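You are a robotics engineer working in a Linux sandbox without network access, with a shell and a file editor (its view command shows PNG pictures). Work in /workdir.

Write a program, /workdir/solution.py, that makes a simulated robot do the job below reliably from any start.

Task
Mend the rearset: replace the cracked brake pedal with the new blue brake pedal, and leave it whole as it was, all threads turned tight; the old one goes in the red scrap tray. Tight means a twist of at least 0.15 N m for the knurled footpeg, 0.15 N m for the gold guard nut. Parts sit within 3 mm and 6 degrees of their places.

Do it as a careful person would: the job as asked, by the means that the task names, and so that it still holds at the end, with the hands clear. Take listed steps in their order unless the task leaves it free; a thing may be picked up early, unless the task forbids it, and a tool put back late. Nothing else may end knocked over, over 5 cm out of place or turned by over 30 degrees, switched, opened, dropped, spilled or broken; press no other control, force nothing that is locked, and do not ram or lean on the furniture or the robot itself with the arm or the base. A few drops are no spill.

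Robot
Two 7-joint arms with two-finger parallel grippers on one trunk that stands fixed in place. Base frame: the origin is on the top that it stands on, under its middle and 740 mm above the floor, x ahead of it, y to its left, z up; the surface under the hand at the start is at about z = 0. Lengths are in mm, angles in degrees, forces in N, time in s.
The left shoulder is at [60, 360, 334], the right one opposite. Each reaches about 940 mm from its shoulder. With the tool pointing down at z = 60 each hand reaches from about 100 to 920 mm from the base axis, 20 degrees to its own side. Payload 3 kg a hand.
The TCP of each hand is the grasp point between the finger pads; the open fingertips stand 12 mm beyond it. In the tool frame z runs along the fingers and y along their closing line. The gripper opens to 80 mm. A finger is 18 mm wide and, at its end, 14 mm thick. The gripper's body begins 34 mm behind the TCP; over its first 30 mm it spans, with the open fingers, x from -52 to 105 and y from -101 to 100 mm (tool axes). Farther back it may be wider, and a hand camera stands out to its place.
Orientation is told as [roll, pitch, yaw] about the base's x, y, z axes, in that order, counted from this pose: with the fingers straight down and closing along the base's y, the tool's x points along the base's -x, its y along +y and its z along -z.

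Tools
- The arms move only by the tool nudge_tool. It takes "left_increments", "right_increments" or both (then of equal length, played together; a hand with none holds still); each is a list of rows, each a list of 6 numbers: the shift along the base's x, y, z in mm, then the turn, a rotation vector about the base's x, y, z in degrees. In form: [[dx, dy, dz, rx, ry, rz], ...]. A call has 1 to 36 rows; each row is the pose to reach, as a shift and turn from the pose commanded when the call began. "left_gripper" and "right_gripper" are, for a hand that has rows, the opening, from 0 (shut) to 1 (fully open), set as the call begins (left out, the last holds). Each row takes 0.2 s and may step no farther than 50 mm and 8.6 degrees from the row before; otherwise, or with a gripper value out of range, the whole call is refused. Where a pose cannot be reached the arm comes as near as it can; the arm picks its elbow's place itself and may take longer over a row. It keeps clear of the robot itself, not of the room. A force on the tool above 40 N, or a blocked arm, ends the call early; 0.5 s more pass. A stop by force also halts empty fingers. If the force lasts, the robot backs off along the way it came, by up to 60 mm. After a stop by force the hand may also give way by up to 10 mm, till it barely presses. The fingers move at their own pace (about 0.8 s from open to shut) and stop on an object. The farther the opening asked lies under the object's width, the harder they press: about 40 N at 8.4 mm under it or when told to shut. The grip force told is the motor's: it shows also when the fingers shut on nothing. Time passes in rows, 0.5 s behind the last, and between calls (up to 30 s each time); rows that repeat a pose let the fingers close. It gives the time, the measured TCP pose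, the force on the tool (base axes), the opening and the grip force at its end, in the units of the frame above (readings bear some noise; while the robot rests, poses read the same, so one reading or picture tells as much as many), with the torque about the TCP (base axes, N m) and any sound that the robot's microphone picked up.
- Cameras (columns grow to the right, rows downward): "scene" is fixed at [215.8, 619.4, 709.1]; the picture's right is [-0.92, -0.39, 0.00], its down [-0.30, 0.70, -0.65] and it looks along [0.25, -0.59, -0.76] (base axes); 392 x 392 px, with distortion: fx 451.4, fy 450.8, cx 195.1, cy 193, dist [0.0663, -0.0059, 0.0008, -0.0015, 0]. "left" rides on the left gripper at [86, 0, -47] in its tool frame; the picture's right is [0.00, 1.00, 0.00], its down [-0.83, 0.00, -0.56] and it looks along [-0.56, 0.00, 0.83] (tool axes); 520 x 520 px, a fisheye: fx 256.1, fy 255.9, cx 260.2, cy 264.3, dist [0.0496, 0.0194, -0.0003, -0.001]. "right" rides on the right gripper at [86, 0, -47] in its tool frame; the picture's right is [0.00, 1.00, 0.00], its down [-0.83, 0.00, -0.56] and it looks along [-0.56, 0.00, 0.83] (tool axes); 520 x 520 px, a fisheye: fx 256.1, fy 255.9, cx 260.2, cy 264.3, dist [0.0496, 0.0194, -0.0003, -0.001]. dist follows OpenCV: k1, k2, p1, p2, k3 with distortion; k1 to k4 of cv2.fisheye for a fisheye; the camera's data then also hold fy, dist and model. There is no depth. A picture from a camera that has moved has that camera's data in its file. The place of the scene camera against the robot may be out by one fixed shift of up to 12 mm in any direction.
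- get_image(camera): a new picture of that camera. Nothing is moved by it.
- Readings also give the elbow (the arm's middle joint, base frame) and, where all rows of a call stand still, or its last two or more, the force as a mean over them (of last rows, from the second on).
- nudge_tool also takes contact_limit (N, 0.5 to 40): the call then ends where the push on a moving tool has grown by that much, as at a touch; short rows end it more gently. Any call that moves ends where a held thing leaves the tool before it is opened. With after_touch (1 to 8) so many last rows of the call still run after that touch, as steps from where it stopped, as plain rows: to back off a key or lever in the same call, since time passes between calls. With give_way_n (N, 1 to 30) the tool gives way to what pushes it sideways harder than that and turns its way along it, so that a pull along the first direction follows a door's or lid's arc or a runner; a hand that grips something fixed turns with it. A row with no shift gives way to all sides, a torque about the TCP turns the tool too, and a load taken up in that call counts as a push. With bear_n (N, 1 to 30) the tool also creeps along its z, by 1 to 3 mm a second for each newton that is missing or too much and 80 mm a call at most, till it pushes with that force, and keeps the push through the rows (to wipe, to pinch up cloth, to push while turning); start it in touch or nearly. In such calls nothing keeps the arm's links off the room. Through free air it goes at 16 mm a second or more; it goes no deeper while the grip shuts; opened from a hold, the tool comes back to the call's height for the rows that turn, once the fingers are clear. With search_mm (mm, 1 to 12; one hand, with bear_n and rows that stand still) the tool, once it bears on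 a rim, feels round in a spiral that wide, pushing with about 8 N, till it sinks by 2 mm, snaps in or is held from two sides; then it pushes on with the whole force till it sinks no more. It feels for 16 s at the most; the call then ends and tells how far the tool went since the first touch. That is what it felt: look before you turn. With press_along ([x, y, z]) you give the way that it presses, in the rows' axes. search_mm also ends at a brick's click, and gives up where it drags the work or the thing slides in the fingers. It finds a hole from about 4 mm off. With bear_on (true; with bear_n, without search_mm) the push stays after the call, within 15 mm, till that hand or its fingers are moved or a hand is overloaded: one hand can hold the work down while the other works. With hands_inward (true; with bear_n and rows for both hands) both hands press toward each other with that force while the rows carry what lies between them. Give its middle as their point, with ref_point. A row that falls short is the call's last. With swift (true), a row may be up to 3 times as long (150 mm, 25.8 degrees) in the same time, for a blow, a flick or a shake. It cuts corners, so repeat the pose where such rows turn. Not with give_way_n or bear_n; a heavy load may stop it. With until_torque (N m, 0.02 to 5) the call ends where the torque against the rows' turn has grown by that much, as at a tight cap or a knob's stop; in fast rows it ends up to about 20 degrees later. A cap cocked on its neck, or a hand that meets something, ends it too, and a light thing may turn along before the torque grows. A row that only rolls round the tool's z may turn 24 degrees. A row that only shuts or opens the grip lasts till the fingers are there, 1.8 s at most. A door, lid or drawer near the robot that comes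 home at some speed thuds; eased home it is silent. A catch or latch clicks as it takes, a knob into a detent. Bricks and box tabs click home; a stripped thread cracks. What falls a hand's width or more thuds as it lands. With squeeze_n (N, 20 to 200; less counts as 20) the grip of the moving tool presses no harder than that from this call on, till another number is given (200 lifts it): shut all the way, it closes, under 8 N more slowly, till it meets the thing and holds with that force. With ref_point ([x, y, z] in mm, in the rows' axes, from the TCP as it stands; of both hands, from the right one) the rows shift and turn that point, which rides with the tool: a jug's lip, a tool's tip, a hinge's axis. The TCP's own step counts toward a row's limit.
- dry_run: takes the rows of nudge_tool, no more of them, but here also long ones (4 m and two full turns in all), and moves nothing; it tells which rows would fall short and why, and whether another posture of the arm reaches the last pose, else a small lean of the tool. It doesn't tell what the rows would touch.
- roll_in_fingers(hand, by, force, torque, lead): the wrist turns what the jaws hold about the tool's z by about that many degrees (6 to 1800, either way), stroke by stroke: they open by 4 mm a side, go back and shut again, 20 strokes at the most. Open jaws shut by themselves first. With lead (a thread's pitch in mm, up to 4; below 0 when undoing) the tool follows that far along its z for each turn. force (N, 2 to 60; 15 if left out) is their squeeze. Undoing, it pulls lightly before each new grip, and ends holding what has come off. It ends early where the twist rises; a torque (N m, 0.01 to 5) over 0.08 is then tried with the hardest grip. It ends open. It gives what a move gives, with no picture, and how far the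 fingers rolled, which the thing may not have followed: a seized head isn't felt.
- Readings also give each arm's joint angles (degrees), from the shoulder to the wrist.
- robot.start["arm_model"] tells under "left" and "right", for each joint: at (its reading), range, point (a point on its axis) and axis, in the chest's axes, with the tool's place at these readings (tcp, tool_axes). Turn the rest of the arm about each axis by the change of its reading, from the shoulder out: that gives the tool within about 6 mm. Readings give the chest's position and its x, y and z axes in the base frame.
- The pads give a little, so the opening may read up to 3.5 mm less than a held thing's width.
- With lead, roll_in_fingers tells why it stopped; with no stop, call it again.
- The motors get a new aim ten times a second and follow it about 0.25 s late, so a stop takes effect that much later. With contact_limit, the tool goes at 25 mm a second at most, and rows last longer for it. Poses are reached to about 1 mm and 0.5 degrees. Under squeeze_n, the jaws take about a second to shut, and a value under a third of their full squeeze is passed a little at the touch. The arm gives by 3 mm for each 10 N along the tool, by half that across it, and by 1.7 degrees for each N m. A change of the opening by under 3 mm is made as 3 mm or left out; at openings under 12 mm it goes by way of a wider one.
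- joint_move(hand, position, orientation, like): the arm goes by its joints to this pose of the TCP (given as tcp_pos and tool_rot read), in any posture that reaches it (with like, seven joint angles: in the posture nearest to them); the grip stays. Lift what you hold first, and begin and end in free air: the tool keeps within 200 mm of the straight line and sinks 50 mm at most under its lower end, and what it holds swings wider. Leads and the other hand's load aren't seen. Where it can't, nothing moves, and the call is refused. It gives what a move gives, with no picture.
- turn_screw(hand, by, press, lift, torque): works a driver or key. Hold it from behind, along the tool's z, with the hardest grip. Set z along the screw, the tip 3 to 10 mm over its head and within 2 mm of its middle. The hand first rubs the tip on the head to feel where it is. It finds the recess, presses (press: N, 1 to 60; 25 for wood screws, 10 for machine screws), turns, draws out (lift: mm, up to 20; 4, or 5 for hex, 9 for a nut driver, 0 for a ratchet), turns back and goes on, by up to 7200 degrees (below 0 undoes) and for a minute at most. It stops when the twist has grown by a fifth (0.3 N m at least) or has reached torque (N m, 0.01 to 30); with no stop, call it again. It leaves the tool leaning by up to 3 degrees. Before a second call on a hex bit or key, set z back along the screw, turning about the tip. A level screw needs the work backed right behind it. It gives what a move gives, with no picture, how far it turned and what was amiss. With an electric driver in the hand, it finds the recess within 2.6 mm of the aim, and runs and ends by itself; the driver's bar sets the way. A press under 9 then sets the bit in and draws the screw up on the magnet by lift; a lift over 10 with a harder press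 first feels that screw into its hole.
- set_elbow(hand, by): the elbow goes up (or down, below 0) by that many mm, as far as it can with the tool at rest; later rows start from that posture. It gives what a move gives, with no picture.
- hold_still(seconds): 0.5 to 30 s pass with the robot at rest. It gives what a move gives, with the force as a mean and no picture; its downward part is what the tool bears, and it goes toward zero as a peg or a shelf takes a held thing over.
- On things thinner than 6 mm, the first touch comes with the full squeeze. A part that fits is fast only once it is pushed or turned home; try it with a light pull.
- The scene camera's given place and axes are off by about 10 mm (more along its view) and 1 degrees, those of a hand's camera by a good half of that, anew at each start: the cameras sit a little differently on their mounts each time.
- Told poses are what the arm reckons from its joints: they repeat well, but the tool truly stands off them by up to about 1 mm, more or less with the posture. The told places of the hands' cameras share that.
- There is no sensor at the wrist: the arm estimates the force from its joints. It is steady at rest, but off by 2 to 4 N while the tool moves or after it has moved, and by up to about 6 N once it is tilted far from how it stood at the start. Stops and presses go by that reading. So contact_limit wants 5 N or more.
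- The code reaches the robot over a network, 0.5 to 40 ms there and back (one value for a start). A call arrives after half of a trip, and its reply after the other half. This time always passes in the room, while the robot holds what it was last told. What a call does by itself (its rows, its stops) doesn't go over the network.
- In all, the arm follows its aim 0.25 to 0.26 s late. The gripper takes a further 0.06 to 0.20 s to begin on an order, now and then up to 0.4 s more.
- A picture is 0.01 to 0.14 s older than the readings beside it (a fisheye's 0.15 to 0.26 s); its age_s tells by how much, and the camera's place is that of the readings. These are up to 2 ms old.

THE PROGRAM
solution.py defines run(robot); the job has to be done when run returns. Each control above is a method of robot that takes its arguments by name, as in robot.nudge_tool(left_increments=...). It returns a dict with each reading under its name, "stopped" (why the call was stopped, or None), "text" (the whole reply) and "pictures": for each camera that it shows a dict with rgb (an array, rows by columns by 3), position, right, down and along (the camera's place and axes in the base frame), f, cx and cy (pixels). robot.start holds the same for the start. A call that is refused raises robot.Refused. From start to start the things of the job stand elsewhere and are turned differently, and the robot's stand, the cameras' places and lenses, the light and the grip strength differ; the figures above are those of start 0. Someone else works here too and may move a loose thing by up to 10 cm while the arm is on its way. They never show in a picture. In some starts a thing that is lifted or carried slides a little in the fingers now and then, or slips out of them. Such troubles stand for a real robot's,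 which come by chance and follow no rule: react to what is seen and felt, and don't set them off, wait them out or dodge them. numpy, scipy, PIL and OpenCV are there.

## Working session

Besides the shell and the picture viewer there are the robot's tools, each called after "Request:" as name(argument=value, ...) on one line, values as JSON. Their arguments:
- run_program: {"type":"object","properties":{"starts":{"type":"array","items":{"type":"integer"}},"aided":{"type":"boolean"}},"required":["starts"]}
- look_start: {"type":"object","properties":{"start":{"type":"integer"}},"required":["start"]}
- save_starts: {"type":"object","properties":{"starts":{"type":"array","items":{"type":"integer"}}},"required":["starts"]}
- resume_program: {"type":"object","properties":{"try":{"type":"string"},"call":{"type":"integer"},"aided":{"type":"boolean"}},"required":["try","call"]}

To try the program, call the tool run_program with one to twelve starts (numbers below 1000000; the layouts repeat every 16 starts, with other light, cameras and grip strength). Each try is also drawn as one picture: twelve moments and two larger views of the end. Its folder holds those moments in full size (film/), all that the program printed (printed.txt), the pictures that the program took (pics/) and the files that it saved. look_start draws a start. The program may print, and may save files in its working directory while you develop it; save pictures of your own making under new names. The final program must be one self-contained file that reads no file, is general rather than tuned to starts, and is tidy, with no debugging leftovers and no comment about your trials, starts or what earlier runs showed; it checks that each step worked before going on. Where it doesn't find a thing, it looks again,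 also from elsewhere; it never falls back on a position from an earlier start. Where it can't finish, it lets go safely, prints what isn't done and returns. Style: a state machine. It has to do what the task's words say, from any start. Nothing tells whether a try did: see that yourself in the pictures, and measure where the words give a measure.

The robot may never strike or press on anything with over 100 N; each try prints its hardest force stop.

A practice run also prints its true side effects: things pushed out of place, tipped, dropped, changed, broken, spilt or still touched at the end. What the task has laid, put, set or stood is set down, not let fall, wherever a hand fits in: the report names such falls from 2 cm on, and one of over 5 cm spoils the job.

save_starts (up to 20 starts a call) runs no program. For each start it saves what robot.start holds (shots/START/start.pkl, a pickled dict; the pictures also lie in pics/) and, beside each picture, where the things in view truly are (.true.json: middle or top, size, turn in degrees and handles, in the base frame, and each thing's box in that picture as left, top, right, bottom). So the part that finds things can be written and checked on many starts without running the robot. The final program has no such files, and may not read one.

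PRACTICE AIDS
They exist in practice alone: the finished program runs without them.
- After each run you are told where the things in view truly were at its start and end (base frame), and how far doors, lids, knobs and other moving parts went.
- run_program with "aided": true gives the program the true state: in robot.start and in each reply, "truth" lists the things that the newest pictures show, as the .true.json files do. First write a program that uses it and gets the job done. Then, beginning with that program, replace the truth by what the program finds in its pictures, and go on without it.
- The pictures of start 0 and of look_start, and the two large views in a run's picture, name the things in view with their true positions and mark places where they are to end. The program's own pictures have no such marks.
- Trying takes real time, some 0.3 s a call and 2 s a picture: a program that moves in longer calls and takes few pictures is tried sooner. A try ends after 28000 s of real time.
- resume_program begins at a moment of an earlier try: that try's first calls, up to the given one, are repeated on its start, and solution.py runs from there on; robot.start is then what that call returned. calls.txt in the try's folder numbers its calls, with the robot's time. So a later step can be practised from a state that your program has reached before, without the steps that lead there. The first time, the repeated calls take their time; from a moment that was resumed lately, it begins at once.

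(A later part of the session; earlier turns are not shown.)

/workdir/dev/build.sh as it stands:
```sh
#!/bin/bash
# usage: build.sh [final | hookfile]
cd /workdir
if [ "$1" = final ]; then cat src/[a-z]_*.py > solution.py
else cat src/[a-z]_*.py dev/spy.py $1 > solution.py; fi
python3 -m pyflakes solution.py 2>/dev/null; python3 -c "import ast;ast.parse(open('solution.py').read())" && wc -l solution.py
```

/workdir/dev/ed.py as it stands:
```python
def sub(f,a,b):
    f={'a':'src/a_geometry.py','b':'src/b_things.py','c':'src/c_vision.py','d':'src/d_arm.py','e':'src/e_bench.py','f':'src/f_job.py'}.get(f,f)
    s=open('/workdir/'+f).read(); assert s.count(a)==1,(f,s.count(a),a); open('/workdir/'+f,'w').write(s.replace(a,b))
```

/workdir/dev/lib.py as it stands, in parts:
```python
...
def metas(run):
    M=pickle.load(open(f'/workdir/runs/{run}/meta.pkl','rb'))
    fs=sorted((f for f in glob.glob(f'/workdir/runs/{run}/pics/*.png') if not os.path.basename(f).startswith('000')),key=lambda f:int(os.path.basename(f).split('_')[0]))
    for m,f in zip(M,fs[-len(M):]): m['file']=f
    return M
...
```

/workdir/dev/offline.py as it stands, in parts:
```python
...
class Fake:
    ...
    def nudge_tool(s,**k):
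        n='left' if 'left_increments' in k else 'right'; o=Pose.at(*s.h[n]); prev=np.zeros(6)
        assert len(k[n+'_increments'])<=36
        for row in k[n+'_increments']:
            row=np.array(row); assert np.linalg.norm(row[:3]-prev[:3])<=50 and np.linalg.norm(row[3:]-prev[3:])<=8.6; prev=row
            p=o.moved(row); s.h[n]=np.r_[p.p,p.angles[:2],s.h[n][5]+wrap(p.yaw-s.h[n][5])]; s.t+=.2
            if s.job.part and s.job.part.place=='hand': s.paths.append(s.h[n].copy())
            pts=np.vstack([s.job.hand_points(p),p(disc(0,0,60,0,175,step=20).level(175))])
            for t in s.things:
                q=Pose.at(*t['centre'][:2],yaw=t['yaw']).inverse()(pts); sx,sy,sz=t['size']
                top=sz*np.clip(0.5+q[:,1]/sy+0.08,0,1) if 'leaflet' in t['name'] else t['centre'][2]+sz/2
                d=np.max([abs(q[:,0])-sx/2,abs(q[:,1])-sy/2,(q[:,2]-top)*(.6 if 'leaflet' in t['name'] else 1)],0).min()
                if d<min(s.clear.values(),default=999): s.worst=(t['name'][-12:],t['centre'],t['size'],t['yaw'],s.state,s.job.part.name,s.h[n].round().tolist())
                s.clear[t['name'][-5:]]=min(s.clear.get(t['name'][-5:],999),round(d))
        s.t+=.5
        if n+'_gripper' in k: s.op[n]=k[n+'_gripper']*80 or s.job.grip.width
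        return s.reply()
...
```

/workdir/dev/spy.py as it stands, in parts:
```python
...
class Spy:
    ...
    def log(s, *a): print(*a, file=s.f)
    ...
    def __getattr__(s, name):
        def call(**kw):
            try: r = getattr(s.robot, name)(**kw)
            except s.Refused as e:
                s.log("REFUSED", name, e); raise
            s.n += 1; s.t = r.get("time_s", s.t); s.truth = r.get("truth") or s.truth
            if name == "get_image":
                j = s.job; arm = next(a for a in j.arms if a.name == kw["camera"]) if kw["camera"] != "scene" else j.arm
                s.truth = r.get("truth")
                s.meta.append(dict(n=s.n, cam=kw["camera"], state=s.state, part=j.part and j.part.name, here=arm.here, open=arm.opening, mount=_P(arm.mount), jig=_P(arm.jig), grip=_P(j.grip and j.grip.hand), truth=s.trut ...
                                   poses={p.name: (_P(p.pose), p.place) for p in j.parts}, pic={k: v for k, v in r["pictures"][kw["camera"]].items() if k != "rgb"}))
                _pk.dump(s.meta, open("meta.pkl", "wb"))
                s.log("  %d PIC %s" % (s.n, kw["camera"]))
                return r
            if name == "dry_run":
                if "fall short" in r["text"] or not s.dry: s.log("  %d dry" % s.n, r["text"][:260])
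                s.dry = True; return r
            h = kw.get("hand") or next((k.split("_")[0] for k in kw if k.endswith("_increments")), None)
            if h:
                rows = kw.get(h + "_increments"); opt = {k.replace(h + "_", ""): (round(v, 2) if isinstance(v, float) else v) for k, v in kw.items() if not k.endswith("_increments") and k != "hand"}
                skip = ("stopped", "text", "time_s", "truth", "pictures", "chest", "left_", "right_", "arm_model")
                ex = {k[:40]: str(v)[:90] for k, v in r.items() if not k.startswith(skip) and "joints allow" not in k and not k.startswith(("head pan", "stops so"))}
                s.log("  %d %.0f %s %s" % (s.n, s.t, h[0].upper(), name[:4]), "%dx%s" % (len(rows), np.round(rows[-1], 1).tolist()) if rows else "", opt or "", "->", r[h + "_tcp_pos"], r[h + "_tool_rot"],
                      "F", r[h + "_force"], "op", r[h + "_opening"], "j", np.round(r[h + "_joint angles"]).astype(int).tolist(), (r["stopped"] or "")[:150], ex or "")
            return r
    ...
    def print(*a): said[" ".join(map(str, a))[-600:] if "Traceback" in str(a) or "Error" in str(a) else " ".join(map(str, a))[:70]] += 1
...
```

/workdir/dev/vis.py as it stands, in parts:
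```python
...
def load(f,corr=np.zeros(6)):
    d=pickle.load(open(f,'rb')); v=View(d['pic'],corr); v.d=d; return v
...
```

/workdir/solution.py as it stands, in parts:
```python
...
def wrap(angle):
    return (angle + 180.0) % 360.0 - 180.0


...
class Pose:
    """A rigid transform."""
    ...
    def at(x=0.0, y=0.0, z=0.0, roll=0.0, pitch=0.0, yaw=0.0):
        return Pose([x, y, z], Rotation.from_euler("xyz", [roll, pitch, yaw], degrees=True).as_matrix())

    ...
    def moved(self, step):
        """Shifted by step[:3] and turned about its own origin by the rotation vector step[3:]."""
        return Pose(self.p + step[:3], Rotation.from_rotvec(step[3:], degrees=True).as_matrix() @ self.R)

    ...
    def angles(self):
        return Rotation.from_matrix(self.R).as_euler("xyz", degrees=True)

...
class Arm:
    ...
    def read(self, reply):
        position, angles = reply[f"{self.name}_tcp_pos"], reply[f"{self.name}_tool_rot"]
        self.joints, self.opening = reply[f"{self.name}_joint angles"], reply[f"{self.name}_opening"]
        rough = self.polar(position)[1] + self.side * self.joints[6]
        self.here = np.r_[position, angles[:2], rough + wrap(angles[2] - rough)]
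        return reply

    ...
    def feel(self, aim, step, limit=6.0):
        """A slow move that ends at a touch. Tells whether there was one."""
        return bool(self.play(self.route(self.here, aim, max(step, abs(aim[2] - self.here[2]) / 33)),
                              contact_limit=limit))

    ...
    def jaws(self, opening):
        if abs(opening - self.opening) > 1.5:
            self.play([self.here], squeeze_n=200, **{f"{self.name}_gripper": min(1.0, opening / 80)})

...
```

Request:
run_program(starts=[9,25,30,42,21,23,17,28], aided=true)

```text
start 9: the program crashed; ended at 0 s after 0 calls; force stops 0; side effects: none; picture: runs/022_start9/film.png
truly, at the start (base frame, mm): blue brake pedal middle [258.0, -330.0, 23.0], turned 71.0 degrees; heel guard middle [214.0, -89.0, 64.0], turned -102.0 degrees; knurled footpeg middle [176.0, -133.0, 87.0], turned -102.0 degrees; gold guard nut middle [237.0, -70.0, 66.0], turned -102.0 degrees; gold guard nut middle [232.0, -120.0, 66.0], turned -102.0 degrees; cracked brake pedal middle [164.0, -170.0, 53.0], turned -102.0 degrees; red scrap tray top [285.0, 90.0, 4.0], turned -102.0 degrees; awning silicone spray can middle [464.0, -684.0, 107.0], turned -102.0 degrees; awning copper paste tin middle [345.0, -664.0, 34.0], turned -102.0 degrees; steel drip pan middle [292.0, -648.0, 10.0], turned -102.0 degrees; rearset leaflet middle [503.0, -305.0, 133.0], turned -98.0 degrees; red scrap tray middle [285.0, 90.0, 15.0], turned -102.0 degrees; awning degreaser can middle [662.0, 255.0, 107.0], turned -102.0 degrees
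truly, at the end (base frame, mm): blue brake pedal middle [258.0, -330.0, 23.0], turned 71.0 degrees; heel guard middle [214.0, -89.0, 64.0], turned -102.0 degrees; knurled footpeg middle [176.0, -133.0, 87.0], turned -102.0 degrees; gold guard nut middle [237.0, -70.0, 66.0], turned -102.0 degrees; gold guard nut middle [232.0, -120.0, 66.0], turned -102.0 degrees; cracked brake pedal middle [164.0, -170.0, 53.0], turned -102.0 degrees; red scrap tray top [285.0, 90.0, 4.0], turned -102.0 degrees; awning silicone spray can middle [464.0, -684.0, 107.0], turned -102.0 degrees; awning copper paste tin middle [345.0, -664.0, 34.0], turned -102.0 degrees; steel drip pan middle [292.0, -648.0, 10.0], turned -102.0 degrees; rearset leaflet middle [503.0, -305.0, 133.0], turned -98.0 degrees; red scrap tray middle [285.0, 90.0, 15.0], turned -102.0 degrees; awning degreaser can middle [662.0, 255.0, 107.0], turned -102.0 degrees
Traceback (most recent call last):
  File "solution.py", line 1531, in run
    try: SETUP(job, spy); job.run()
                          ~~~~~~~^^
  File "solution.py", line 894, in run
    state = getattr(self, state.name.lower())()
  File "solution.py", line 1517, in state
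    spy.log(name.upper(), job.part.name if job.part else "", "t=%.0f" % spy.t)
    ~~~~~~~^^^^^^^^^^^^^^^^^^^^^^^^^^^^^^^^^^^^^^^^^^^^^^^^^^^^^^^^^^^^^^^^^^^
  File "solution.py", line 1474, in log
    def log(s, *a): print(*a, file=s.f)
                    ~~~~~^^^^^^^^^^^^^^
TypeError: print() got an unexpected keyword argument 'file'

During handling of the above exception, another exception occurred:

Traceback (most recent call last):
  File "solution.py", line 1534, in run
    spy.log(_tb.format_exc()); print(_tb.format_exc()[-600:])
    ~~~~~~~^^^^^^^^^^^^^^^^^^
  File "solution.py", line 1474, in log
    def log(s, *a): print(*a, file=s.f)
                    ~~~~~^^^^^^^^^^^^^^
TypeError: print() got an unexpected keyword argument 'file'

start 25: the program crashed; ended at 0 s after 0 calls; force stops 0; side effects: none; picture: runs/022_start25/film.png
truly, at the start (base frame, mm): blue brake pedal middle [258.0, -330.0, 23.0], turned 71.0 degrees; heel guard middle [214.0, -89.0, 64.0], turned -102.0 degrees; knurled footpeg middle [176.0, -133.0, 87.0], turned -102.0 degrees; gold guard nut middle [237.0, -70.0, 66.0], turned -102.0 degrees; gold guard nut middle [232.0, -120.0, 66.0], turned -102.0 degrees; cracked brake pedal middle [164.0, -170.0, 53.0], turned -102.0 degrees; red scrap tray top [285.0, 90.0, 4.0], turned -102.0 degrees; awning degreaser can middle [662.0, 255.0, 107.0], turned -102.0 degrees; awning silicone spray can middle [463.0, -684.0, 107.0], turned -102.0 degrees; rearset leaflet middle [503.0, -306.0, 133.0], turned -98.0 degrees; awning copper paste tin middle [345.0, -664.0, 34.0], turned -102.0 degrees; steel drip pan middle [292.0, -648.0, 10.0], turned -102.0 degrees; red scrap tray middle [285.0, 90.0, 15.0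], turned -102.0 degrees; steel drip pan middle [491.0, 291.0, 10.0], turned -102.0 degrees
truly, at the end (base frame, mm): blue brake pedal middle [258.0, -330.0, 23.0], turned 71.0 degrees; heel guard middle [214.0, -89.0, 64.0], turned -102.0 degrees; knurled footpeg middle [176.0, -133.0, 87.0], turned -102.0 degrees; gold guard nut middle [237.0, -70.0, 66.0], turned -102.0 degrees; gold guard nut middle [232.0, -120.0, 66.0], turned -102.0 degrees; cracked brake pedal middle [164.0, -170.0, 53.0], turned -102.0 degrees; red scrap tray top [285.0, 90.0, 4.0], turned -102.0 degrees; awning degreaser can middle [662.0, 255.0, 107.0], turned -102.0 degrees; awning silicone spray can middle [463.0, -684.0, 107.0], turned -102.0 degrees; rearset leaflet middle [503.0, -306.0, 133.0], turned -98.0 degrees; awning copper paste tin middle [345.0, -664.0, 34.0], turned -102.0 degrees; steel drip pan middle [292.0, -648.0, 10.0], turned -102.0 degrees; red scrap tray middle [285.0, 90.0, 15.0], turned -102.0 degrees; steel drip pan middle [491.0, 291.0, 10.0], turned -102.0 degrees
Traceback (most recent call last):
  File "solution.py", line 1531, in run
    try: SETUP(job, spy); job.run()
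                          ~~~~~~~^^
  File "solution.py", line 894, in run
    state = getattr(self, state.name.lower())()
  File "solution.py", line 1517, in state
    spy.log(name.upper(), job.part.name if job.part else "", "t=%.0f" % spy.t)
    ~~~~~~~^^^^^^^^^^^^^^^^^^^^^^^^^^^^^^^^^^^^^^^^^^^^^^^^^^^^^^^^^^^^^^^^^^^
  File "solution.py", line 1474, in log
    def log(s, *a): print(*a, file=s.f)
                    ~~~~~^^^^^^^^^^^^^^
TypeError: print() got an unexpected keyword argument 'file'

During handling of the above exception, another exception occurred:

Traceback (most recent call last):
  File "solution.py", line 1534, in run
    spy.log(_tb.format_exc()); print(_tb.format_exc()[-600:])
    ~~~~~~~^^^^^^^^^^^^^^^^^^
  File "solution.py", line 1474, in log
    def log(s, *a): print(*a, file=s.f)
                    ~~~~~^^^^^^^^^^^^^^
TypeError: print() got an unexpected keyword argument 'file'

start 30: the program crashed; ended at 0 s after 0 calls; force stops 0; side effects: none; picture: runs/022_start30/film.png
truly, at the start (base frame, mm): blue brake pedal middle [296.0, -258.0, 23.0], turned -141.0 degrees; heel guard middle [254.0, 45.0, 64.0], turned -100.0 degrees; knurled footpeg middle [218.0, 0.0, 87.0], turned -100.0 degrees; gold guard nut middle [276.0, 64.0, 66.0], turned -100.0 degrees; gold guard nut middle [273.0, 14.0, 66.0], turned -100.0 degrees; cracked brake pedal middle [207.0, -38.0, 53.0], turned -100.0 degrees; red scrap tray top [318.0, 226.0, 4.0], turned -100.0 degrees; rearset leaflet middle [552.0, -76.0, 133.0], turned -91.0 degrees; awning degreaser can middle [690.0, 404.0, 107.0], turned -100.0 degrees; red scrap tray middle [318.0, 226.0, 15.0], turned -100.0 degrees; steel drip pan middle [517.0, 434.0,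 10.0], turned -100.0 degrees
truly, at the end (base frame, mm): blue brake pedal middle [296.0, -258.0, 23.0], turned -141.0 degrees; heel guard middle [254.0, 45.0, 64.0], turned -100.0 degrees; knurled footpeg middle [218.0, 0.0, 87.0], turned -100.0 degrees; gold guard nut middle [276.0, 64.0, 66.0], turned -100.0 degrees; gold guard nut middle [273.0, 14.0, 66.0], turned -100.0 degrees; cracked brake pedal middle [207.0, -38.0, 53.0], turned -100.0 degrees; red scrap tray top [318.0, 226.0, 4.0], turned -100.0 degrees; rearset leaflet middle [552.0, -76.0, 133.0], turned -91.0 degrees; awning degreaser can middle [690.0, 404.0, 107.0], turned -100.0 degrees; red scrap tray middle [318.0, 226.0, 15.0], turned -100.0 degrees; steel drip pan middle [517.0, 434.0, 10.0], turned -100.0 degrees
Traceback (most recent call last):
  File "solution.py", line 1531, in run
    try: SETUP(job, spy); job.run()
                          ~~~~~~~^^
  File "solution.py", line 894, in run
    state = getattr(self, state.name.lower())()
  File "solution.py", line 1517, in state
    spy.log(name.upper(), job.part.name if job.part else "", "t=%.0f" % spy.t)
    ~~~~~~~^^^^^^^^^^^^^^^^^^^^^^^^^^^^^^^^^^^^^^^^^^^^^^^^^^^^^^^^^^^^^^^^^^^
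  File "solution.py", line 1474, in log
    def log(s, *a): print(*a, file=s.f)
                    ~~~~~^^^^^^^^^^^^^^
TypeError: print() got an unexpected keyword argument 'file'

During handling of the above exception, another exception occurred:

Traceback (most recent call last):
  File "solution.py", line 1534, in run
    spy.log(_tb.format_exc()); print(_tb.format_exc()[-600:])
    ~~~~~~~^^^^^^^^^^^^^^^^^^
  File "solution.py", line 1474, in log
    def log(s, *a): print(*a, file=s.f)
                    ~~~~~^^^^^^^^^^^^^^
TypeError: print() got an unexpected keyword argument 'file'

start 42: the program crashed; ended at 0 s after 0 calls; force stops 0; side effects: none; picture: runs/022_start42/film.png
truly, at the start (base frame, mm): blue brake pedal middle [332.0, -225.0, 23.0], turned 96.0 degrees; heel guard middle [265.0, 115.0, 64.0], turned -92.0 degrees; knurled footpeg middle [235.0, 65.0, 87.0], turned -92.0 degrees; gold guard nut middle [284.0, 137.0, 66.0], turned -92.0 degrees; gold guard nut middle [288.0, 87.0, 66.0], turned -92.0 degrees; cracked brake pedal middle [229.0, 26.0, 53.0], turned -92.0 degrees; red scrap tray top [305.0, 302.0, 4.0], turned -92.0 degrees; awning degreaser can middle [649.0, 528.0, 107.0], turned -92.0 degrees; steel drip pan middle [475.0, 535.0, 10.0], turned -92.0 degrees; rearset leaflet middle [577.0, -33.0, 133.0], turned -97.0 degrees; red scrap tray middle [305.0, 302.0, 15.0], turned -92.0 degrees
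truly, at the end (base frame, mm): blue brake pedal middle [332.0, -225.0, 23.0], turned 96.0 degrees; heel guard middle [265.0, 115.0, 64.0], turned -92.0 degrees; knurled footpeg middle [235.0, 65.0, 87.0], turned -92.0 degrees; gold guard nut middle [284.0, 137.0, 66.0], turned -92.0 degrees; gold guard nut middle [288.0, 87.0, 66.0], turned -92.0 degrees; cracked brake pedal middle [229.0, 26.0, 53.0], turned -92.0 degrees; red scrap tray top [305.0, 302.0, 4.0], turned -92.0 degrees; awning degreaser can middle [649.0, 528.0, 107.0], turned -92.0 degrees; steel drip pan middle [475.0, 535.0, 10.0], turned -92.0 degrees; rearset leaflet middle [577.0, -33.0, 133.0], turned -97.0 degrees; red scrap tray middle [305.0, 302.0, 15.0], turned -92.0 degrees
Traceback (most recent call last):
  File "solution.py", line 1531, in run
    try: SETUP(job, spy); job.run()
                          ~~~~~~~^^
  File "solution.py", line 894, in run
    state = getattr(self, state.name.lower())()
  File "solution.py", line 1517, in state
    spy.log(name.upper(), job.part.name if job.part else "", "t=%.0f" % spy.t)
    ~~~~~~~^^^^^^^^^^^^^^^^^^^^^^^^^^^^^^^^^^^^^^^^^^^^^^^^^^^^^^^^^^^^^^^^^^^
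  File "solution.py", line 1474, in log
    def log(s, *a): print(*a, file=s.f)
                    ~~~~~^^^^^^^^^^^^^^
TypeError: print() got an unexpected keyword argument 'file'

During handling of the above exception, another exception occurred:

Traceback (most recent call last):
  File "solution.py", line 1534, in run
    spy.log(_tb.format_exc()); print(_tb.format_exc()[-600:])
    ~~~~~~~^^^^^^^^^^^^^^^^^^
  File "solution.py", line 1474, in log
    def log(s, *a): print(*a, file=s.f)
                    ~~~~~^^^^^^^^^^^^^^
TypeError: print() got an unexpected keyword argument 'file'

start 21: the program crashed; ended at 0 s after 0 calls; force stops 0; side effects: none; picture: runs/022_start21/film.png
truly, at the start (base frame, mm): blue brake pedal middle [359.0, -304.0, 23.0], turned 156.0 degrees; heel guard middle [252.0, 73.0, 64.0], turned -92.0 degrees; knurled footpeg middle [222.0, 23.0, 87.0], turned -92.0 degrees; gold guard nut middle [271.0, 95.0, 66.0], turned -92.0 degrees; gold guard nut middle [275.0, 45.0, 66.0], turned -92.0 degrees; cracked brake pedal middle [216.0, -15.0, 53.0], turned -92.0 degrees; red scrap tray top [291.0, 260.0, 4.0], turned -92.0 degrees; rearset leaflet middle [563.0, 24.0, 133.0], turned -104.0 degrees; awning degreaser can middle [635.0, 487.0, 107.0], turned -92.0 degrees; red scrap tray middle [291.0, 260.0, 15.0], turned -92.0 degrees; awning silicone spray can middle [599.0, -472.0, 107.0], turned -92.0 degrees; steel drip pan middle [460.0, 494.0, 10.0], turned -92.0 degrees; awning copper paste tin middle [479.0, -472.0, 34.0], turned -92.0 degrees
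truly, at the end (base frame, mm): blue brake pedal middle [359.0, -304.0, 23.0], turned 156.0 degrees; heel guard middle [252.0, 73.0, 64.0], turned -92.0 degrees; knurled footpeg middle [222.0, 23.0, 87.0], turned -92.0 degrees; gold guard nut middle [271.0, 95.0, 66.0], turned -92.0 degrees; gold guard nut middle [275.0, 45.0, 66.0], turned -92.0 degrees; cracked brake pedal middle [216.0, -15.0, 53.0], turned -92.0 degrees; red scrap tray top [291.0, 260.0, 4.0], turned -92.0 degrees; rearset leaflet middle [563.0, 24.0, 133.0], turned -104.0 degrees; awning degreaser can middle [635.0, 487.0, 107.0], turned -92.0 degrees; red scrap tray middle [291.0, 260.0, 15.0], turned -92.0 degrees; awning silicone spray can middle [599.0, -472.0, 107.0], turned -92.0 degrees; steel drip pan middle [460.0, 494.0, 10.0], turned -92.0 degrees; awning copper paste tin middle [479.0, -472.0, 34.0], turned -92.0 degrees
Traceback (most recent call last):
  File "solution.py", line 1531, in run
    try: SETUP(job, spy); job.run()
                          ~~~~~~~^^
  File "solution.py", line 894, in run
    state = getattr(self, state.name.lower())()
  File "solution.py", line 1517, in state
    spy.log(name.upper(), job.part.name if job.part else "", "t=%.0f" % spy.t)
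    ~~~~~~~^^^^^^^^^^^^^^^^^^^^^^^^^^^^^^^^^^^^^^^^^^^^^^^^^^^^^^^^^^^^^^^^^^^
  File "solution.py", line 1474, in log
    def log(s, *a): print(*a, file=s.f)
                    ~~~~~^^^^^^^^^^^^^^
TypeError: print() got an unexpected keyword argument 'file'

During handling of the above exception, another exception occurred:

Traceback (most recent call last):
  File "solution.py", line 1534, in run
    spy.log(_tb.format_exc()); print(_tb.format_exc()[-600:])
    ~~~~~~~^^^^^^^^^^^^^^^^^^
  File "solution.py", line 1474, in log
    def log(s, *a): print(*a, file=s.f)
                    ~~~~~^^^^^^^^^^^^^^
TypeError: print() got an unexpected keyword argument 'file'

start 23: the program crashed; ended at 0 s after 0 calls; force stops 0; side effects: none; picture: runs/022_start23/film.png
truly, at the start (base frame, mm): blue brake pedal middle [348.0, -87.0, 23.0], turned 64.0 degrees; heel guard middle [210.0, 42.0, 64.0], turned -96.0 degrees; knurled footpeg middle [178.0, -5.0, 87.0], turned -96.0 degrees; gold guard nut middle [231.0, 63.0, 66.0], turned -96.0 degrees; gold guard nut middle [232.0, 13.0, 66.0], turned -96.0 degrees; cracked brake pedal middle [169.0, -43.0, 53.0], turned -96.0 degrees; red scrap tray top [263.0, 227.0, 4.0], turned -96.0 degrees; awning degreaser can middle [621.0, 430.0, 107.0], turned -96.0 degrees; rearset leaflet middle [531.0, -67.0, 133.0], turned -99.0 degrees; steel drip pan middle [447.0, 449.0, 10.0], turned -96.0 degrees; red scrap tray middle [263.0, 227.0, 15.0], turned -96.0 degrees
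truly, at the end (base frame, mm): blue brake pedal middle [348.0, -87.0, 23.0], turned 64.0 degrees; heel guard middle [210.0, 42.0, 64.0], turned -96.0 degrees; knurled footpeg middle [178.0, -5.0, 87.0], turned -96.0 degrees; gold guard nut middle [231.0, 63.0, 66.0], turned -96.0 degrees; gold guard nut middle [232.0, 13.0, 66.0], turned -96.0 degrees; cracked brake pedal middle [169.0, -43.0, 53.0], turned -96.0 degrees; red scrap tray top [263.0, 227.0, 4.0], turned -96.0 degrees; awning degreaser can middle [621.0, 430.0, 107.0], turned -96.0 degrees; rearset leaflet middle [531.0, -67.0, 133.0], turned -99.0 degrees; steel drip pan middle [447.0, 449.0, 10.0], turned -96.0 degrees; red scrap tray middle [263.0, 227.0, 15.0], turned -96.0 degrees
Traceback (most recent call last):
  File "solution.py", line 1531, in run
    try: SETUP(job, spy); job.run()
                          ~~~~~~~^^
  File "solution.py", line 894, in run
    state = getattr(self, state.name.lower())()
  File "solution.py", line 1517, in state
    spy.log(name.upper(), job.part.name if job.part else "", "t=%.0f" % spy.t)
    ~~~~~~~^^^^^^^^^^^^^^^^^^^^^^^^^^^^^^^^^^^^^^^^^^^^^^^^^^^^^^^^^^^^^^^^^^^
  File "solution.py", line 1474, in log
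    def log(s, *a): print(*a, file=s.f)
                    ~~~~~^^^^^^^^^^^^^^
TypeError: print() got an unexpected keyword argument 'file'

During handling of the above exception, another exception occurred:

Traceback (most recent call last):
  File "solution.py", line 1534, in run
    spy.log(_tb.format_exc()); print(_tb.format_exc()[-600:])
    ~~~~~~~^^^^^^^^^^^^^^^^^^
  File "solution.py", line 1474, in log
    def log(s, *a): print(*a, file=s.f)
                    ~~~~~^^^^^^^^^^^^^^
TypeError: print() got an unexpected keyword argument 'file'

start 17: the program crashed; ended at 0 s after 0 calls; force stops 0; side effects: none; picture: runs/022_start17/film.png
truly, at the start (base frame, mm): blue brake pedal middle [152.0, -222.0, 23.0], turned 4.0 degrees; heel guard middle [262.0, 86.0, 64.0], turned -98.0 degrees; knurled footpeg middle [228.0, 39.0, 87.0], turned -98.0 degrees; gold guard nut middle [284.0, 106.0, 66.0], turned -98.0 degrees; gold guard nut middle [283.0, 56.0, 66.0], turned -98.0 degrees; cracked brake pedal middle [219.0, 1.0, 53.0], turned -98.0 degrees; red scrap tray top [320.0, 269.0, 4.0], turned -98.0 degrees; awning degreaser can middle [685.0, 461.0, 107.0], turned -98.0 degrees; steel drip pan middle [511.0, 485.0, 10.0], turned -98.0 degrees; rearset leaflet middle [584.0, 71.0, 133.0], turned -96.0 degrees; red scrap tray middle [320.0, 269.0, 15.0], turned -98.0 degrees
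truly, at the end (base frame, mm): blue brake pedal middle [152.0, -222.0, 23.0], turned 4.0 degrees; heel guard middle [262.0, 86.0, 64.0], turned -98.0 degrees; knurled footpeg middle [228.0, 39.0, 87.0], turned -98.0 degrees; gold guard nut middle [284.0, 106.0, 66.0], turned -98.0 degrees; gold guard nut middle [283.0, 56.0, 66.0], turned -98.0 degrees; cracked brake pedal middle [219.0, 1.0, 53.0], turned -98.0 degrees; red scrap tray top [320.0, 269.0, 4.0], turned -98.0 degrees; awning degreaser can middle [685.0, 461.0, 107.0], turned -98.0 degrees; steel drip pan middle [511.0, 485.0, 10.0], turned -98.0 degrees; rearset leaflet middle [584.0, 71.0, 133.0], turned -96.0 degrees; red scrap tray middle [320.0, 269.0, 15.0], turned -98.0 degrees
Traceback (most recent call last):
  File "solution.py", line 1531, in run
    try: SETUP(job, spy); job.run()
                          ~~~~~~~^^
  File "solution.py", line 894, in run
    state = getattr(self, state.name.lower())()
  File "solution.py", line 1517, in state
    spy.log(name.upper(), job.part.name if job.part else "", "t=%.0f" % spy.t)
    ~~~~~~~^^^^^^^^^^^^^^^^^^^^^^^^^^^^^^^^^^^^^^^^^^^^^^^^^^^^^^^^^^^^^^^^^^^
  File "solution.py", line 1474, in log
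    def log(s, *a): print(*a, file=s.f)
                    ~~~~~^^^^^^^^^^^^^^
TypeError: print() got an unexpected keyword argument 'file'

During handling of the above exception, another exception occurred:

Traceback (most recent call last):
  File "solution.py", line 1534, in run
    spy.log(_tb.format_exc()); print(_tb.format_exc()[-600:])
    ~~~~~~~^^^^^^^^^^^^^^^^^^
  File "solution.py", line 1474, in log
    def log(s, *a): print(*a, file=s.f)
                    ~~~~~^^^^^^^^^^^^^^
TypeError: print() got an unexpected keyword argument 'file'

start 28: the program crashed; ended at 0 s after 0 calls; force stops 0; side effects: none; picture: runs/022_start28/film.png
truly, at the start (base frame, mm): blue brake pedal middle [247.0, -279.0, 23.0], turned -29.0 degrees; heel guard middle [272.0, 55.0, 64.0], turned -94.0 degrees; knurled footpeg middle [240.0, 6.0, 87.0], turned -94.0 degrees; gold guard nut middle [292.0, 76.0, 66.0], turned -94.0 degrees; gold guard nut middle [294.0, 26.0, 66.0], turned -94.0 degrees; cracked brake pedal middle [233.0, -32.0, 53.0], turned -94.0 degrees; red scrap tray top [318.0, 241.0, 4.0], turned -94.0 degrees; rearset leaflet middle [562.0, -144.0, 133.0], turned -84.0 degrees; awning degreaser can middle [670.0, 455.0, 107.0], turned -94.0 degrees; red scrap tray middle [318.0, 241.0, 15.0], turned -94.0 degrees; steel drip pan middle [496.0, 468.0, 10.0], turned -94.0 degrees; awning silicone spray can middle [598.0, -502.0, 107.0], turned -94.0 degrees
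truly, at the end (base frame, mm): blue brake pedal middle [247.0, -279.0, 23.0], turned -29.0 degrees; heel guard middle [272.0, 55.0, 64.0], turned -94.0 degrees; knurled footpeg middle [240.0, 6.0, 87.0], turned -94.0 degrees; gold guard nut middle [292.0, 76.0, 66.0], turned -94.0 degrees; gold guard nut middle [294.0, 26.0, 66.0], turned -94.0 degrees; cracked brake pedal middle [233.0, -32.0, 53.0], turned -94.0 degrees; red scrap tray top [318.0, 241.0, 4.0], turned -94.0 degrees; rearset leaflet middle [562.0, -144.0, 133.0], turned -84.0 degrees; awning degreaser can middle [670.0, 455.0, 107.0], turned -94.0 degrees; red scrap tray middle [318.0, 241.0, 15.0], turned -94.0 degrees; steel drip pan middle [496.0, 468.0, 10.0], turned -94.0 degrees; awning silicone spray can middle [598.0, -502.0, 107.0], turned -94.0 degrees
Traceback (most recent call last):
  File "solution.py", line 1531, in run
    try: SETUP(job, spy); job.run()
                          ~~~~~~~^^
  File "solution.py", line 894, in run
    state = getattr(self, state.name.lower())()
  File "solution.py", line 1517, in state
    spy.log(name.upper(), job.part.name if job.part else "", "t=%.0f" % spy.t)
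    ~~~~~~~^^^^^^^^^^^^^^^^^^^^^^^^^^^^^^^^^^^^^^^^^^^^^^^^^^^^^^^^^^^^^^^^^^^
  File "solution.py", line 1474, in log
    def log(s, *a): print(*a, file=s.f)
                    ~~~~~^^^^^^^^^^^^^^
TypeError: print() got an unexpected keyword argument 'file'

During handling of the above exception, another exception occurred:

Traceback (most recent call last):
  File "solution.py", line 1534, in run
    spy.log(_tb.format_exc()); print(_tb.format_exc()[-600:])
    ~~~~~~~^^^^^^^^^^^^^^^^^^
  File "solution.py", line 1474, in log
    def log(s, *a): print(*a, file=s.f)
                    ~~~~~^^^^^^^^^^^^^^
TypeError: print() got an unexpected keyword argument 'file'
```

```bash
cd /workdir; python3 - <<'E'
exec(open('dev/ed.py').read())
sub('dev/spy.py','def log(s, *a): print(*a, file=s.f)','def log(s, *a): s.f.write(" ".join(map(str, a)) + "\\n")')
E
cat > dev/smoke.py <<'E'
"""Runs solution.py's survey on recorded pictures with a kinematic stub."""
import os,runpy,pickle,glob,cv2,numpy as np,math
os.makedirs('/tmp/smoke',exist_ok=True); os.chdir('/tmp/smoke')
S=runpy.run_path('/workdir/solution.py'); Pose,wrap=S['Pose'],S['wrap']
run='/workdir/runs/020_start34'; M=pickle.load(open(run+'/meta.pkl','rb'))
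fs=sorted((f for f in glob.glob(run+'/pics/*.png') if not os.path.basename(f).startswith('000')),key=lambda f:int(os.path.basename(f).split('_')[0]))[-len(M):]
class R:
    class Refused(Exception): pass
    def __init__(s): s.h={'left':np.array([652.,185,296,0,0,0]),'right':np.array([552.,-360,365,0,0,0])}; s.op={'left':80,'right':80}; s.k=0; s.start=s.reply(); s.start['pictures']={'scene':{'rgb':np.zeros(3)}}
    def reply(s):
        r={'stopped':None,'time_s':1}
        for n,h in s.h.items():
            side=1 if n=='left' else -1; az=math.degrees(math.atan2(h[1]-360*side,h[0]-60))
            r.update({n+'_tcp_pos':h[:3].tolist(),n+'_tool_rot':[h[3],h[4],wrap(h[5])],n+'_joint angles':[0]*6+[(h[5]-az)*side],n+'_opening':s.op[n],n+'_force':[0,0,0]})
        return r
    def hold_still(s,**k): return s.reply()
    def nudge_tool(s,**k):
        n='left' if 'left_increments' in k else 'right'; o=Pose.at(*s.h[n])
        for row in k[n+'_increments']:
            p=o.moved(np.array(row)); s.h[n]=np.r_[p.p,p.angles[:2],s.h[n][5]+wrap(p.yaw-s.h[n][5])]
        if n+'_gripper' in k: s.op[n]=k[n+'_gripper']*80 or 23
        r=s.reply(); r['stopped']='touch' if k.get('contact_limit')==6 else None
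        return r
    def get_image(s,camera):
        if s.k==14: raise KeyboardInterrupt
        m=M[s.k]; s.k+=1; return {'pictures':{camera:dict(m['pic'],rgb=cv2.imread(fs[s.k-1])[...,::-1].copy())}}
try: S['run'](R()); print('SMOKE: returned early')
except KeyboardInterrupt: print('smoke ok')
E
echo 'python3 dev/smoke.py 2>&1 | tail -5' >> dev/build.sh; time dev/build.sh
```

```text
1538 solution.py
smoke ok
real	0m3.662s
user	0m4.582s
sys	0m0.101s
```

Request:
run_program(starts=[9,25,30,42,21,17], aided=true)

```text
start 9: the program ran to its end; ended at 1197 s after 518 calls; force stops 0; side effects: none; picture: runs/023_start9/film.png
truly, at the start (base frame, mm): blue brake pedal middle [258.0, -330.0, 23.0], turned 71.0 degrees; heel guard middle [214.0, -89.0, 64.0], turned -102.0 degrees; knurled footpeg middle [176.0, -133.0, 87.0], turned -102.0 degrees; gold guard nut middle [237.0, -70.0, 66.0], turned -102.0 degrees; gold guard nut middle [232.0, -120.0, 66.0], turned -102.0 degrees; cracked brake pedal middle [164.0, -170.0, 53.0], turned -102.0 degrees; red scrap tray top [285.0, 90.0, 4.0], turned -102.0 degrees; awning silicone spray can middle [464.0, -684.0, 107.0], turned -102.0 degrees; awning copper paste tin middle [345.0, -664.0, 34.0], turned -102.0 degrees; steel drip pan middle [292.0, -648.0, 10.0], turned -102.0 degrees; rearset leaflet middle [503.0, -305.0, 133.0], turned -98.0 degrees; red scrap tray middle [285.0, 90.0, 15.0], turned -102.0 degrees; awning degreaser can middle [662.0, 255.0, 107.0], turned -102.0 degrees
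truly, at the end (base frame, mm): blue brake pedal middle [164.0, -170.0, 53.0], turned -102.0 degrees; heel guard middle [214.0, -88.0, 64.0], turned -102.0 degrees; knurled footpeg middle [176.0, -133.0, 87.0], turned 3.0 degrees; gold guard nut middle [237.0, -70.0, 66.0], turned -39.0 degrees; gold guard nut middle [232.0, -120.0, 66.0], turned -29.0 degrees; cracked brake pedal middle [285.0, 89.0, 27.0], turned 170.0 degrees; red scrap tray top [285.0, 90.0, 4.0], turned -102.0 degrees; awning silicone spray can middle [464.0, -684.0, 107.0], turned -102.0 degrees; awning copper paste tin middle [345.0, -664.0, 34.0], turned -102.0 degrees; steel drip pan middle [292.0, -648.0, 10.0], turned -102.0 degrees

start 25: the program ran to its end; ended at 915 s after 484 calls; force stops 0; side effects: none; picture: runs/023_start25/film.png
truly, at the start (base frame, mm): blue brake pedal middle [258.0, -330.0, 23.0], turned 71.0 degrees; heel guard middle [214.0, -89.0, 64.0], turned -102.0 degrees; knurled footpeg middle [176.0, -133.0, 87.0], turned -102.0 degrees; gold guard nut middle [237.0, -70.0, 66.0], turned -102.0 degrees; gold guard nut middle [232.0, -120.0, 66.0], turned -102.0 degrees; cracked brake pedal middle [164.0, -170.0, 53.0], turned -102.0 degrees; red scrap tray top [285.0, 90.0, 4.0], turned -102.0 degrees; awning degreaser can middle [662.0, 255.0, 107.0], turned -102.0 degrees; awning silicone spray can middle [463.0, -684.0, 107.0], turned -102.0 degrees; rearset leaflet middle [503.0, -306.0, 133.0], turned -98.0 degrees; awning copper paste tin middle [345.0, -664.0, 34.0], turned -102.0 degrees; steel drip pan middle [292.0, -648.0, 10.0], turned -102.0 degrees; red scrap tray middle [285.0, 90.0, 15.0], turned -102.0 degrees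; steel drip pan middle [491.0, 291.0, 10.0], turned -102.0 degrees
truly, at the end (base frame, mm): blue brake pedal middle [258.0, -330.0, 23.0], turned 71.0 degrees; heel guard middle [621.0, 62.0, 10.0], turned -150.0 degrees; knurled footpeg middle [480.0, 50.0, 40.0], turned -32.0 degrees; gold guard nut middle [361.0, -189.0, 8.0], turned -22.0 degrees; gold guard nut middle [380.0, -71.0, 8.0], turned -52.0 degrees; cracked brake pedal middle [168.0, -175.0, 55.0], turned -95.0 degrees; red scrap tray top [285.0, 90.0, 4.0], turned -102.0 degrees; awning silicone spray can middle [463.0, -684.0, 107.0], turned -102.0 degrees; awning copper paste tin middle [345.0, -664.0, 34.0], turned -102.0 degrees; steel drip pan middle [292.0, -648.0, 10.0], turned -102.0 degrees
lift: cracked pedal has left fingers | shove: no hand can get at cracked pedal x27 | Not done: cracked pedal to table, cracked pedal to tray, blue

start 30: the program ran to its end; ended at 1180 s after 495 calls; force stops 0; side effects: none; picture: runs/023_start30/film.png
truly, at the start (base frame, mm): blue brake pedal middle [296.0, -258.0, 23.0], turned -141.0 degrees; heel guard middle [254.0, 45.0, 64.0], turned -100.0 degrees; knurled footpeg middle [218.0, 0.0, 87.0], turned -100.0 degrees; gold guard nut middle [276.0, 64.0, 66.0], turned -100.0 degrees; gold guard nut middle [273.0, 14.0, 66.0], turned -100.0 degrees; cracked brake pedal middle [207.0, -38.0, 53.0], turned -100.0 degrees; red scrap tray top [318.0, 226.0, 4.0], turned -100.0 degrees; rearset leaflet middle [552.0, -76.0, 133.0], turned -91.0 degrees; awning degreaser can middle [690.0, 404.0, 107.0], turned -100.0 degrees; red scrap tray middle [318.0, 226.0, 15.0], turned -100.0 degrees; steel drip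 pan middle [517.0, 434.0, 10.0], turned -100.0 degrees
truly, at the end (base frame, mm): blue brake pedal middle [207.0, -38.0, 53.0], turned -100.0 degrees; heel guard middle [254.0, 45.0, 64.0], turned -100.0 degrees; knurled footpeg middle [218.0, 0.0, 87.0], turned 2.0 degrees; gold guard nut middle [276.0, 64.0, 67.0], turned 116.0 degrees; gold guard nut middle [273.0, 14.0, 67.0], turned 173.0 degrees; cracked brake pedal middle [319.0, 225.0, 27.0], turned 171.0 degrees; awning silicone spray can middle [524.0, -541.0, 107.0], turned -100.0 degrees; awning copper paste tin middle [405.0, -526.0, 34.0], turned -100.0 degrees; steel drip pan middle [351.0, -511.0, 10.0], turned -100.0 degrees

start 42: the program ran to its end; ended at 1238 s after 535 calls; force stops 0; side effects: none; picture: runs/023_start42/film.png
truly, at the start (base frame, mm): blue brake pedal middle [332.0, -225.0, 23.0], turned 96.0 degrees; heel guard middle [265.0, 115.0, 64.0], turned -92.0 degrees; knurled footpeg middle [235.0, 65.0, 87.0], turned -92.0 degrees; gold guard nut middle [284.0, 137.0, 66.0], turned -92.0 degrees; gold guard nut middle [288.0, 87.0, 66.0], turned -92.0 degrees; cracked brake pedal middle [229.0, 26.0, 53.0], turned -92.0 degrees; red scrap tray top [305.0, 302.0, 4.0], turned -92.0 degrees; awning degreaser can middle [649.0, 528.0, 107.0], turned -92.0 degrees; steel drip pan middle [475.0, 535.0, 10.0], turned -92.0 degrees; rearset leaflet middle [577.0, -33.0, 133.0], turned -97.0 degrees; red scrap tray middle [305.0, 302.0, 15.0], turned -92.0 degrees
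truly, at the end (base frame, mm): heel guard middle [265.0, 114.0, 64.0], turned -93.0 degrees; gold guard nut middle [284.0, 137.0, 67.0], turned -35.0 degrees; gold guard nut middle [288.0, 87.0, 67.0], turned -29.0 degrees; cracked brake pedal middle [305.0, 302.0, 27.0], turned 177.0 degrees; red scrap tray top [305.0, 302.0, 4.0], turned -92.0 degrees; awning silicone spray can middle [610.0, -431.0, 107.0], turned -92.0 degrees; steel drip pan middle [475.0, 535.0, 10.0], turned -92.0 degrees; awning copper paste tin middle [490.0, -431.0, 34.0], turned -92.0 degrees
grasp: jaws shut to 0.0 mm on heel guard

start 21: the program ran to its end; ended at 1209 s after 506 calls; force stops 0; side effects: none; picture: runs/023_start21/film.png
truly, at the start (base frame, mm): blue brake pedal middle [359.0, -304.0, 23.0], turned 156.0 degrees; heel guard middle [252.0, 73.0, 64.0], turned -92.0 degrees; knurled footpeg middle [222.0, 23.0, 87.0], turned -92.0 degrees; gold guard nut middle [271.0, 95.0, 66.0], turned -92.0 degrees; gold guard nut middle [275.0, 45.0, 66.0], turned -92.0 degrees; cracked brake pedal middle [216.0, -15.0, 53.0], turned -92.0 degrees; red scrap tray top [291.0, 260.0, 4.0], turned -92.0 degrees; rearset leaflet middle [563.0, 24.0, 133.0], turned -104.0 degrees; awning degreaser can middle [635.0, 487.0, 107.0], turned -92.0 degrees; red scrap tray middle [291.0, 260.0, 15.0], turned -92.0 degrees; awning silicone spray can middle [599.0, -472.0, 107.0], turned -92.0 degrees; steel drip pan middle [460.0, 494.0, 10.0], turned -92.0 degrees; awning copper paste tin middle [479.0, -472.0, 34.0], turned -92.0 degrees
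truly, at the end (base frame, mm): blue brake pedal middle [216.0, -15.0, 53.0], turned -93.0 degrees; heel guard middle [252.0, 73.0, 64.0], turned -92.0 degrees; knurled footpeg middle [222.0, 23.0, 87.0], turned 7.0 degrees; gold guard nut middle [271.0, 95.0, 66.0], turned -40.0 degrees; gold guard nut middle [275.0, 45.0, 66.0], turned -30.0 degrees; cracked brake pedal middle [293.0, 260.0, 27.0], turned 179.0 degrees; red scrap tray top [291.0, 260.0, 4.0], turned -92.0 degrees; awning silicone spray can middle [599.0, -472.0, 107.0], turned -92.0 degrees; awning copper paste tin middle [479.0, -472.0, 34.0], turned -92.0 degrees; steel drip pan middle [460.0, 494.0, 10.0], turned -92.0 degrees
grasp: jaws shut to 0.0 mm on blue pedal

start 17: the program ran to its end; ended at 1136 s after 484 calls; force stops 0; side effects: none; picture: runs/023_start17/film.png
truly, at the start (base frame, mm): blue brake pedal middle [152.0, -222.0, 23.0], turned 4.0 degrees; heel guard middle [262.0, 86.0, 64.0], turned -98.0 degrees; knurled footpeg middle [228.0, 39.0, 87.0], turned -98.0 degrees; gold guard nut middle [284.0, 106.0, 66.0], turned -98.0 degrees; gold guard nut middle [283.0, 56.0, 66.0], turned -98.0 degrees; cracked brake pedal middle [219.0, 1.0, 53.0], turned -98.0 degrees; red scrap tray top [320.0, 269.0, 4.0], turned -98.0 degrees; awning degreaser can middle [685.0, 461.0, 107.0], turned -98.0 degrees; steel drip pan middle [511.0, 485.0, 10.0], turned -98.0 degrees; rearset leaflet middle [584.0, 71.0, 133.0], turned -96.0 degrees; red scrap tray middle [320.0, 269.0, 15.0], turned -98.0 degrees
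truly, at the end (base frame, mm): blue brake pedal middle [219.0, 1.0, 53.0], turned -98.0 degrees; heel guard middle [263.0, 86.0, 64.0], turned -98.0 degrees; knurled footpeg middle [228.0, 39.0, 87.0], turned 1.0 degrees; gold guard nut middle [284.0, 106.0, 66.0], turned -42.0 degrees; gold guard nut middle [283.0, 56.0, 67.0], turned -28.0 degrees; cracked brake pedal middle [321.0, 267.0, 27.0], turned 173.0 degrees; red scrap tray top [320.0, 269.0, 4.0], turned -98.0 degrees; awning silicone spray can middle [555.0, -490.0, 107.0], turned -98.0 degrees; awning copper paste tin middle [435.0, -479.0, 34.0], turned -98.0 degrees
carry: left arm can't reach its aim
```

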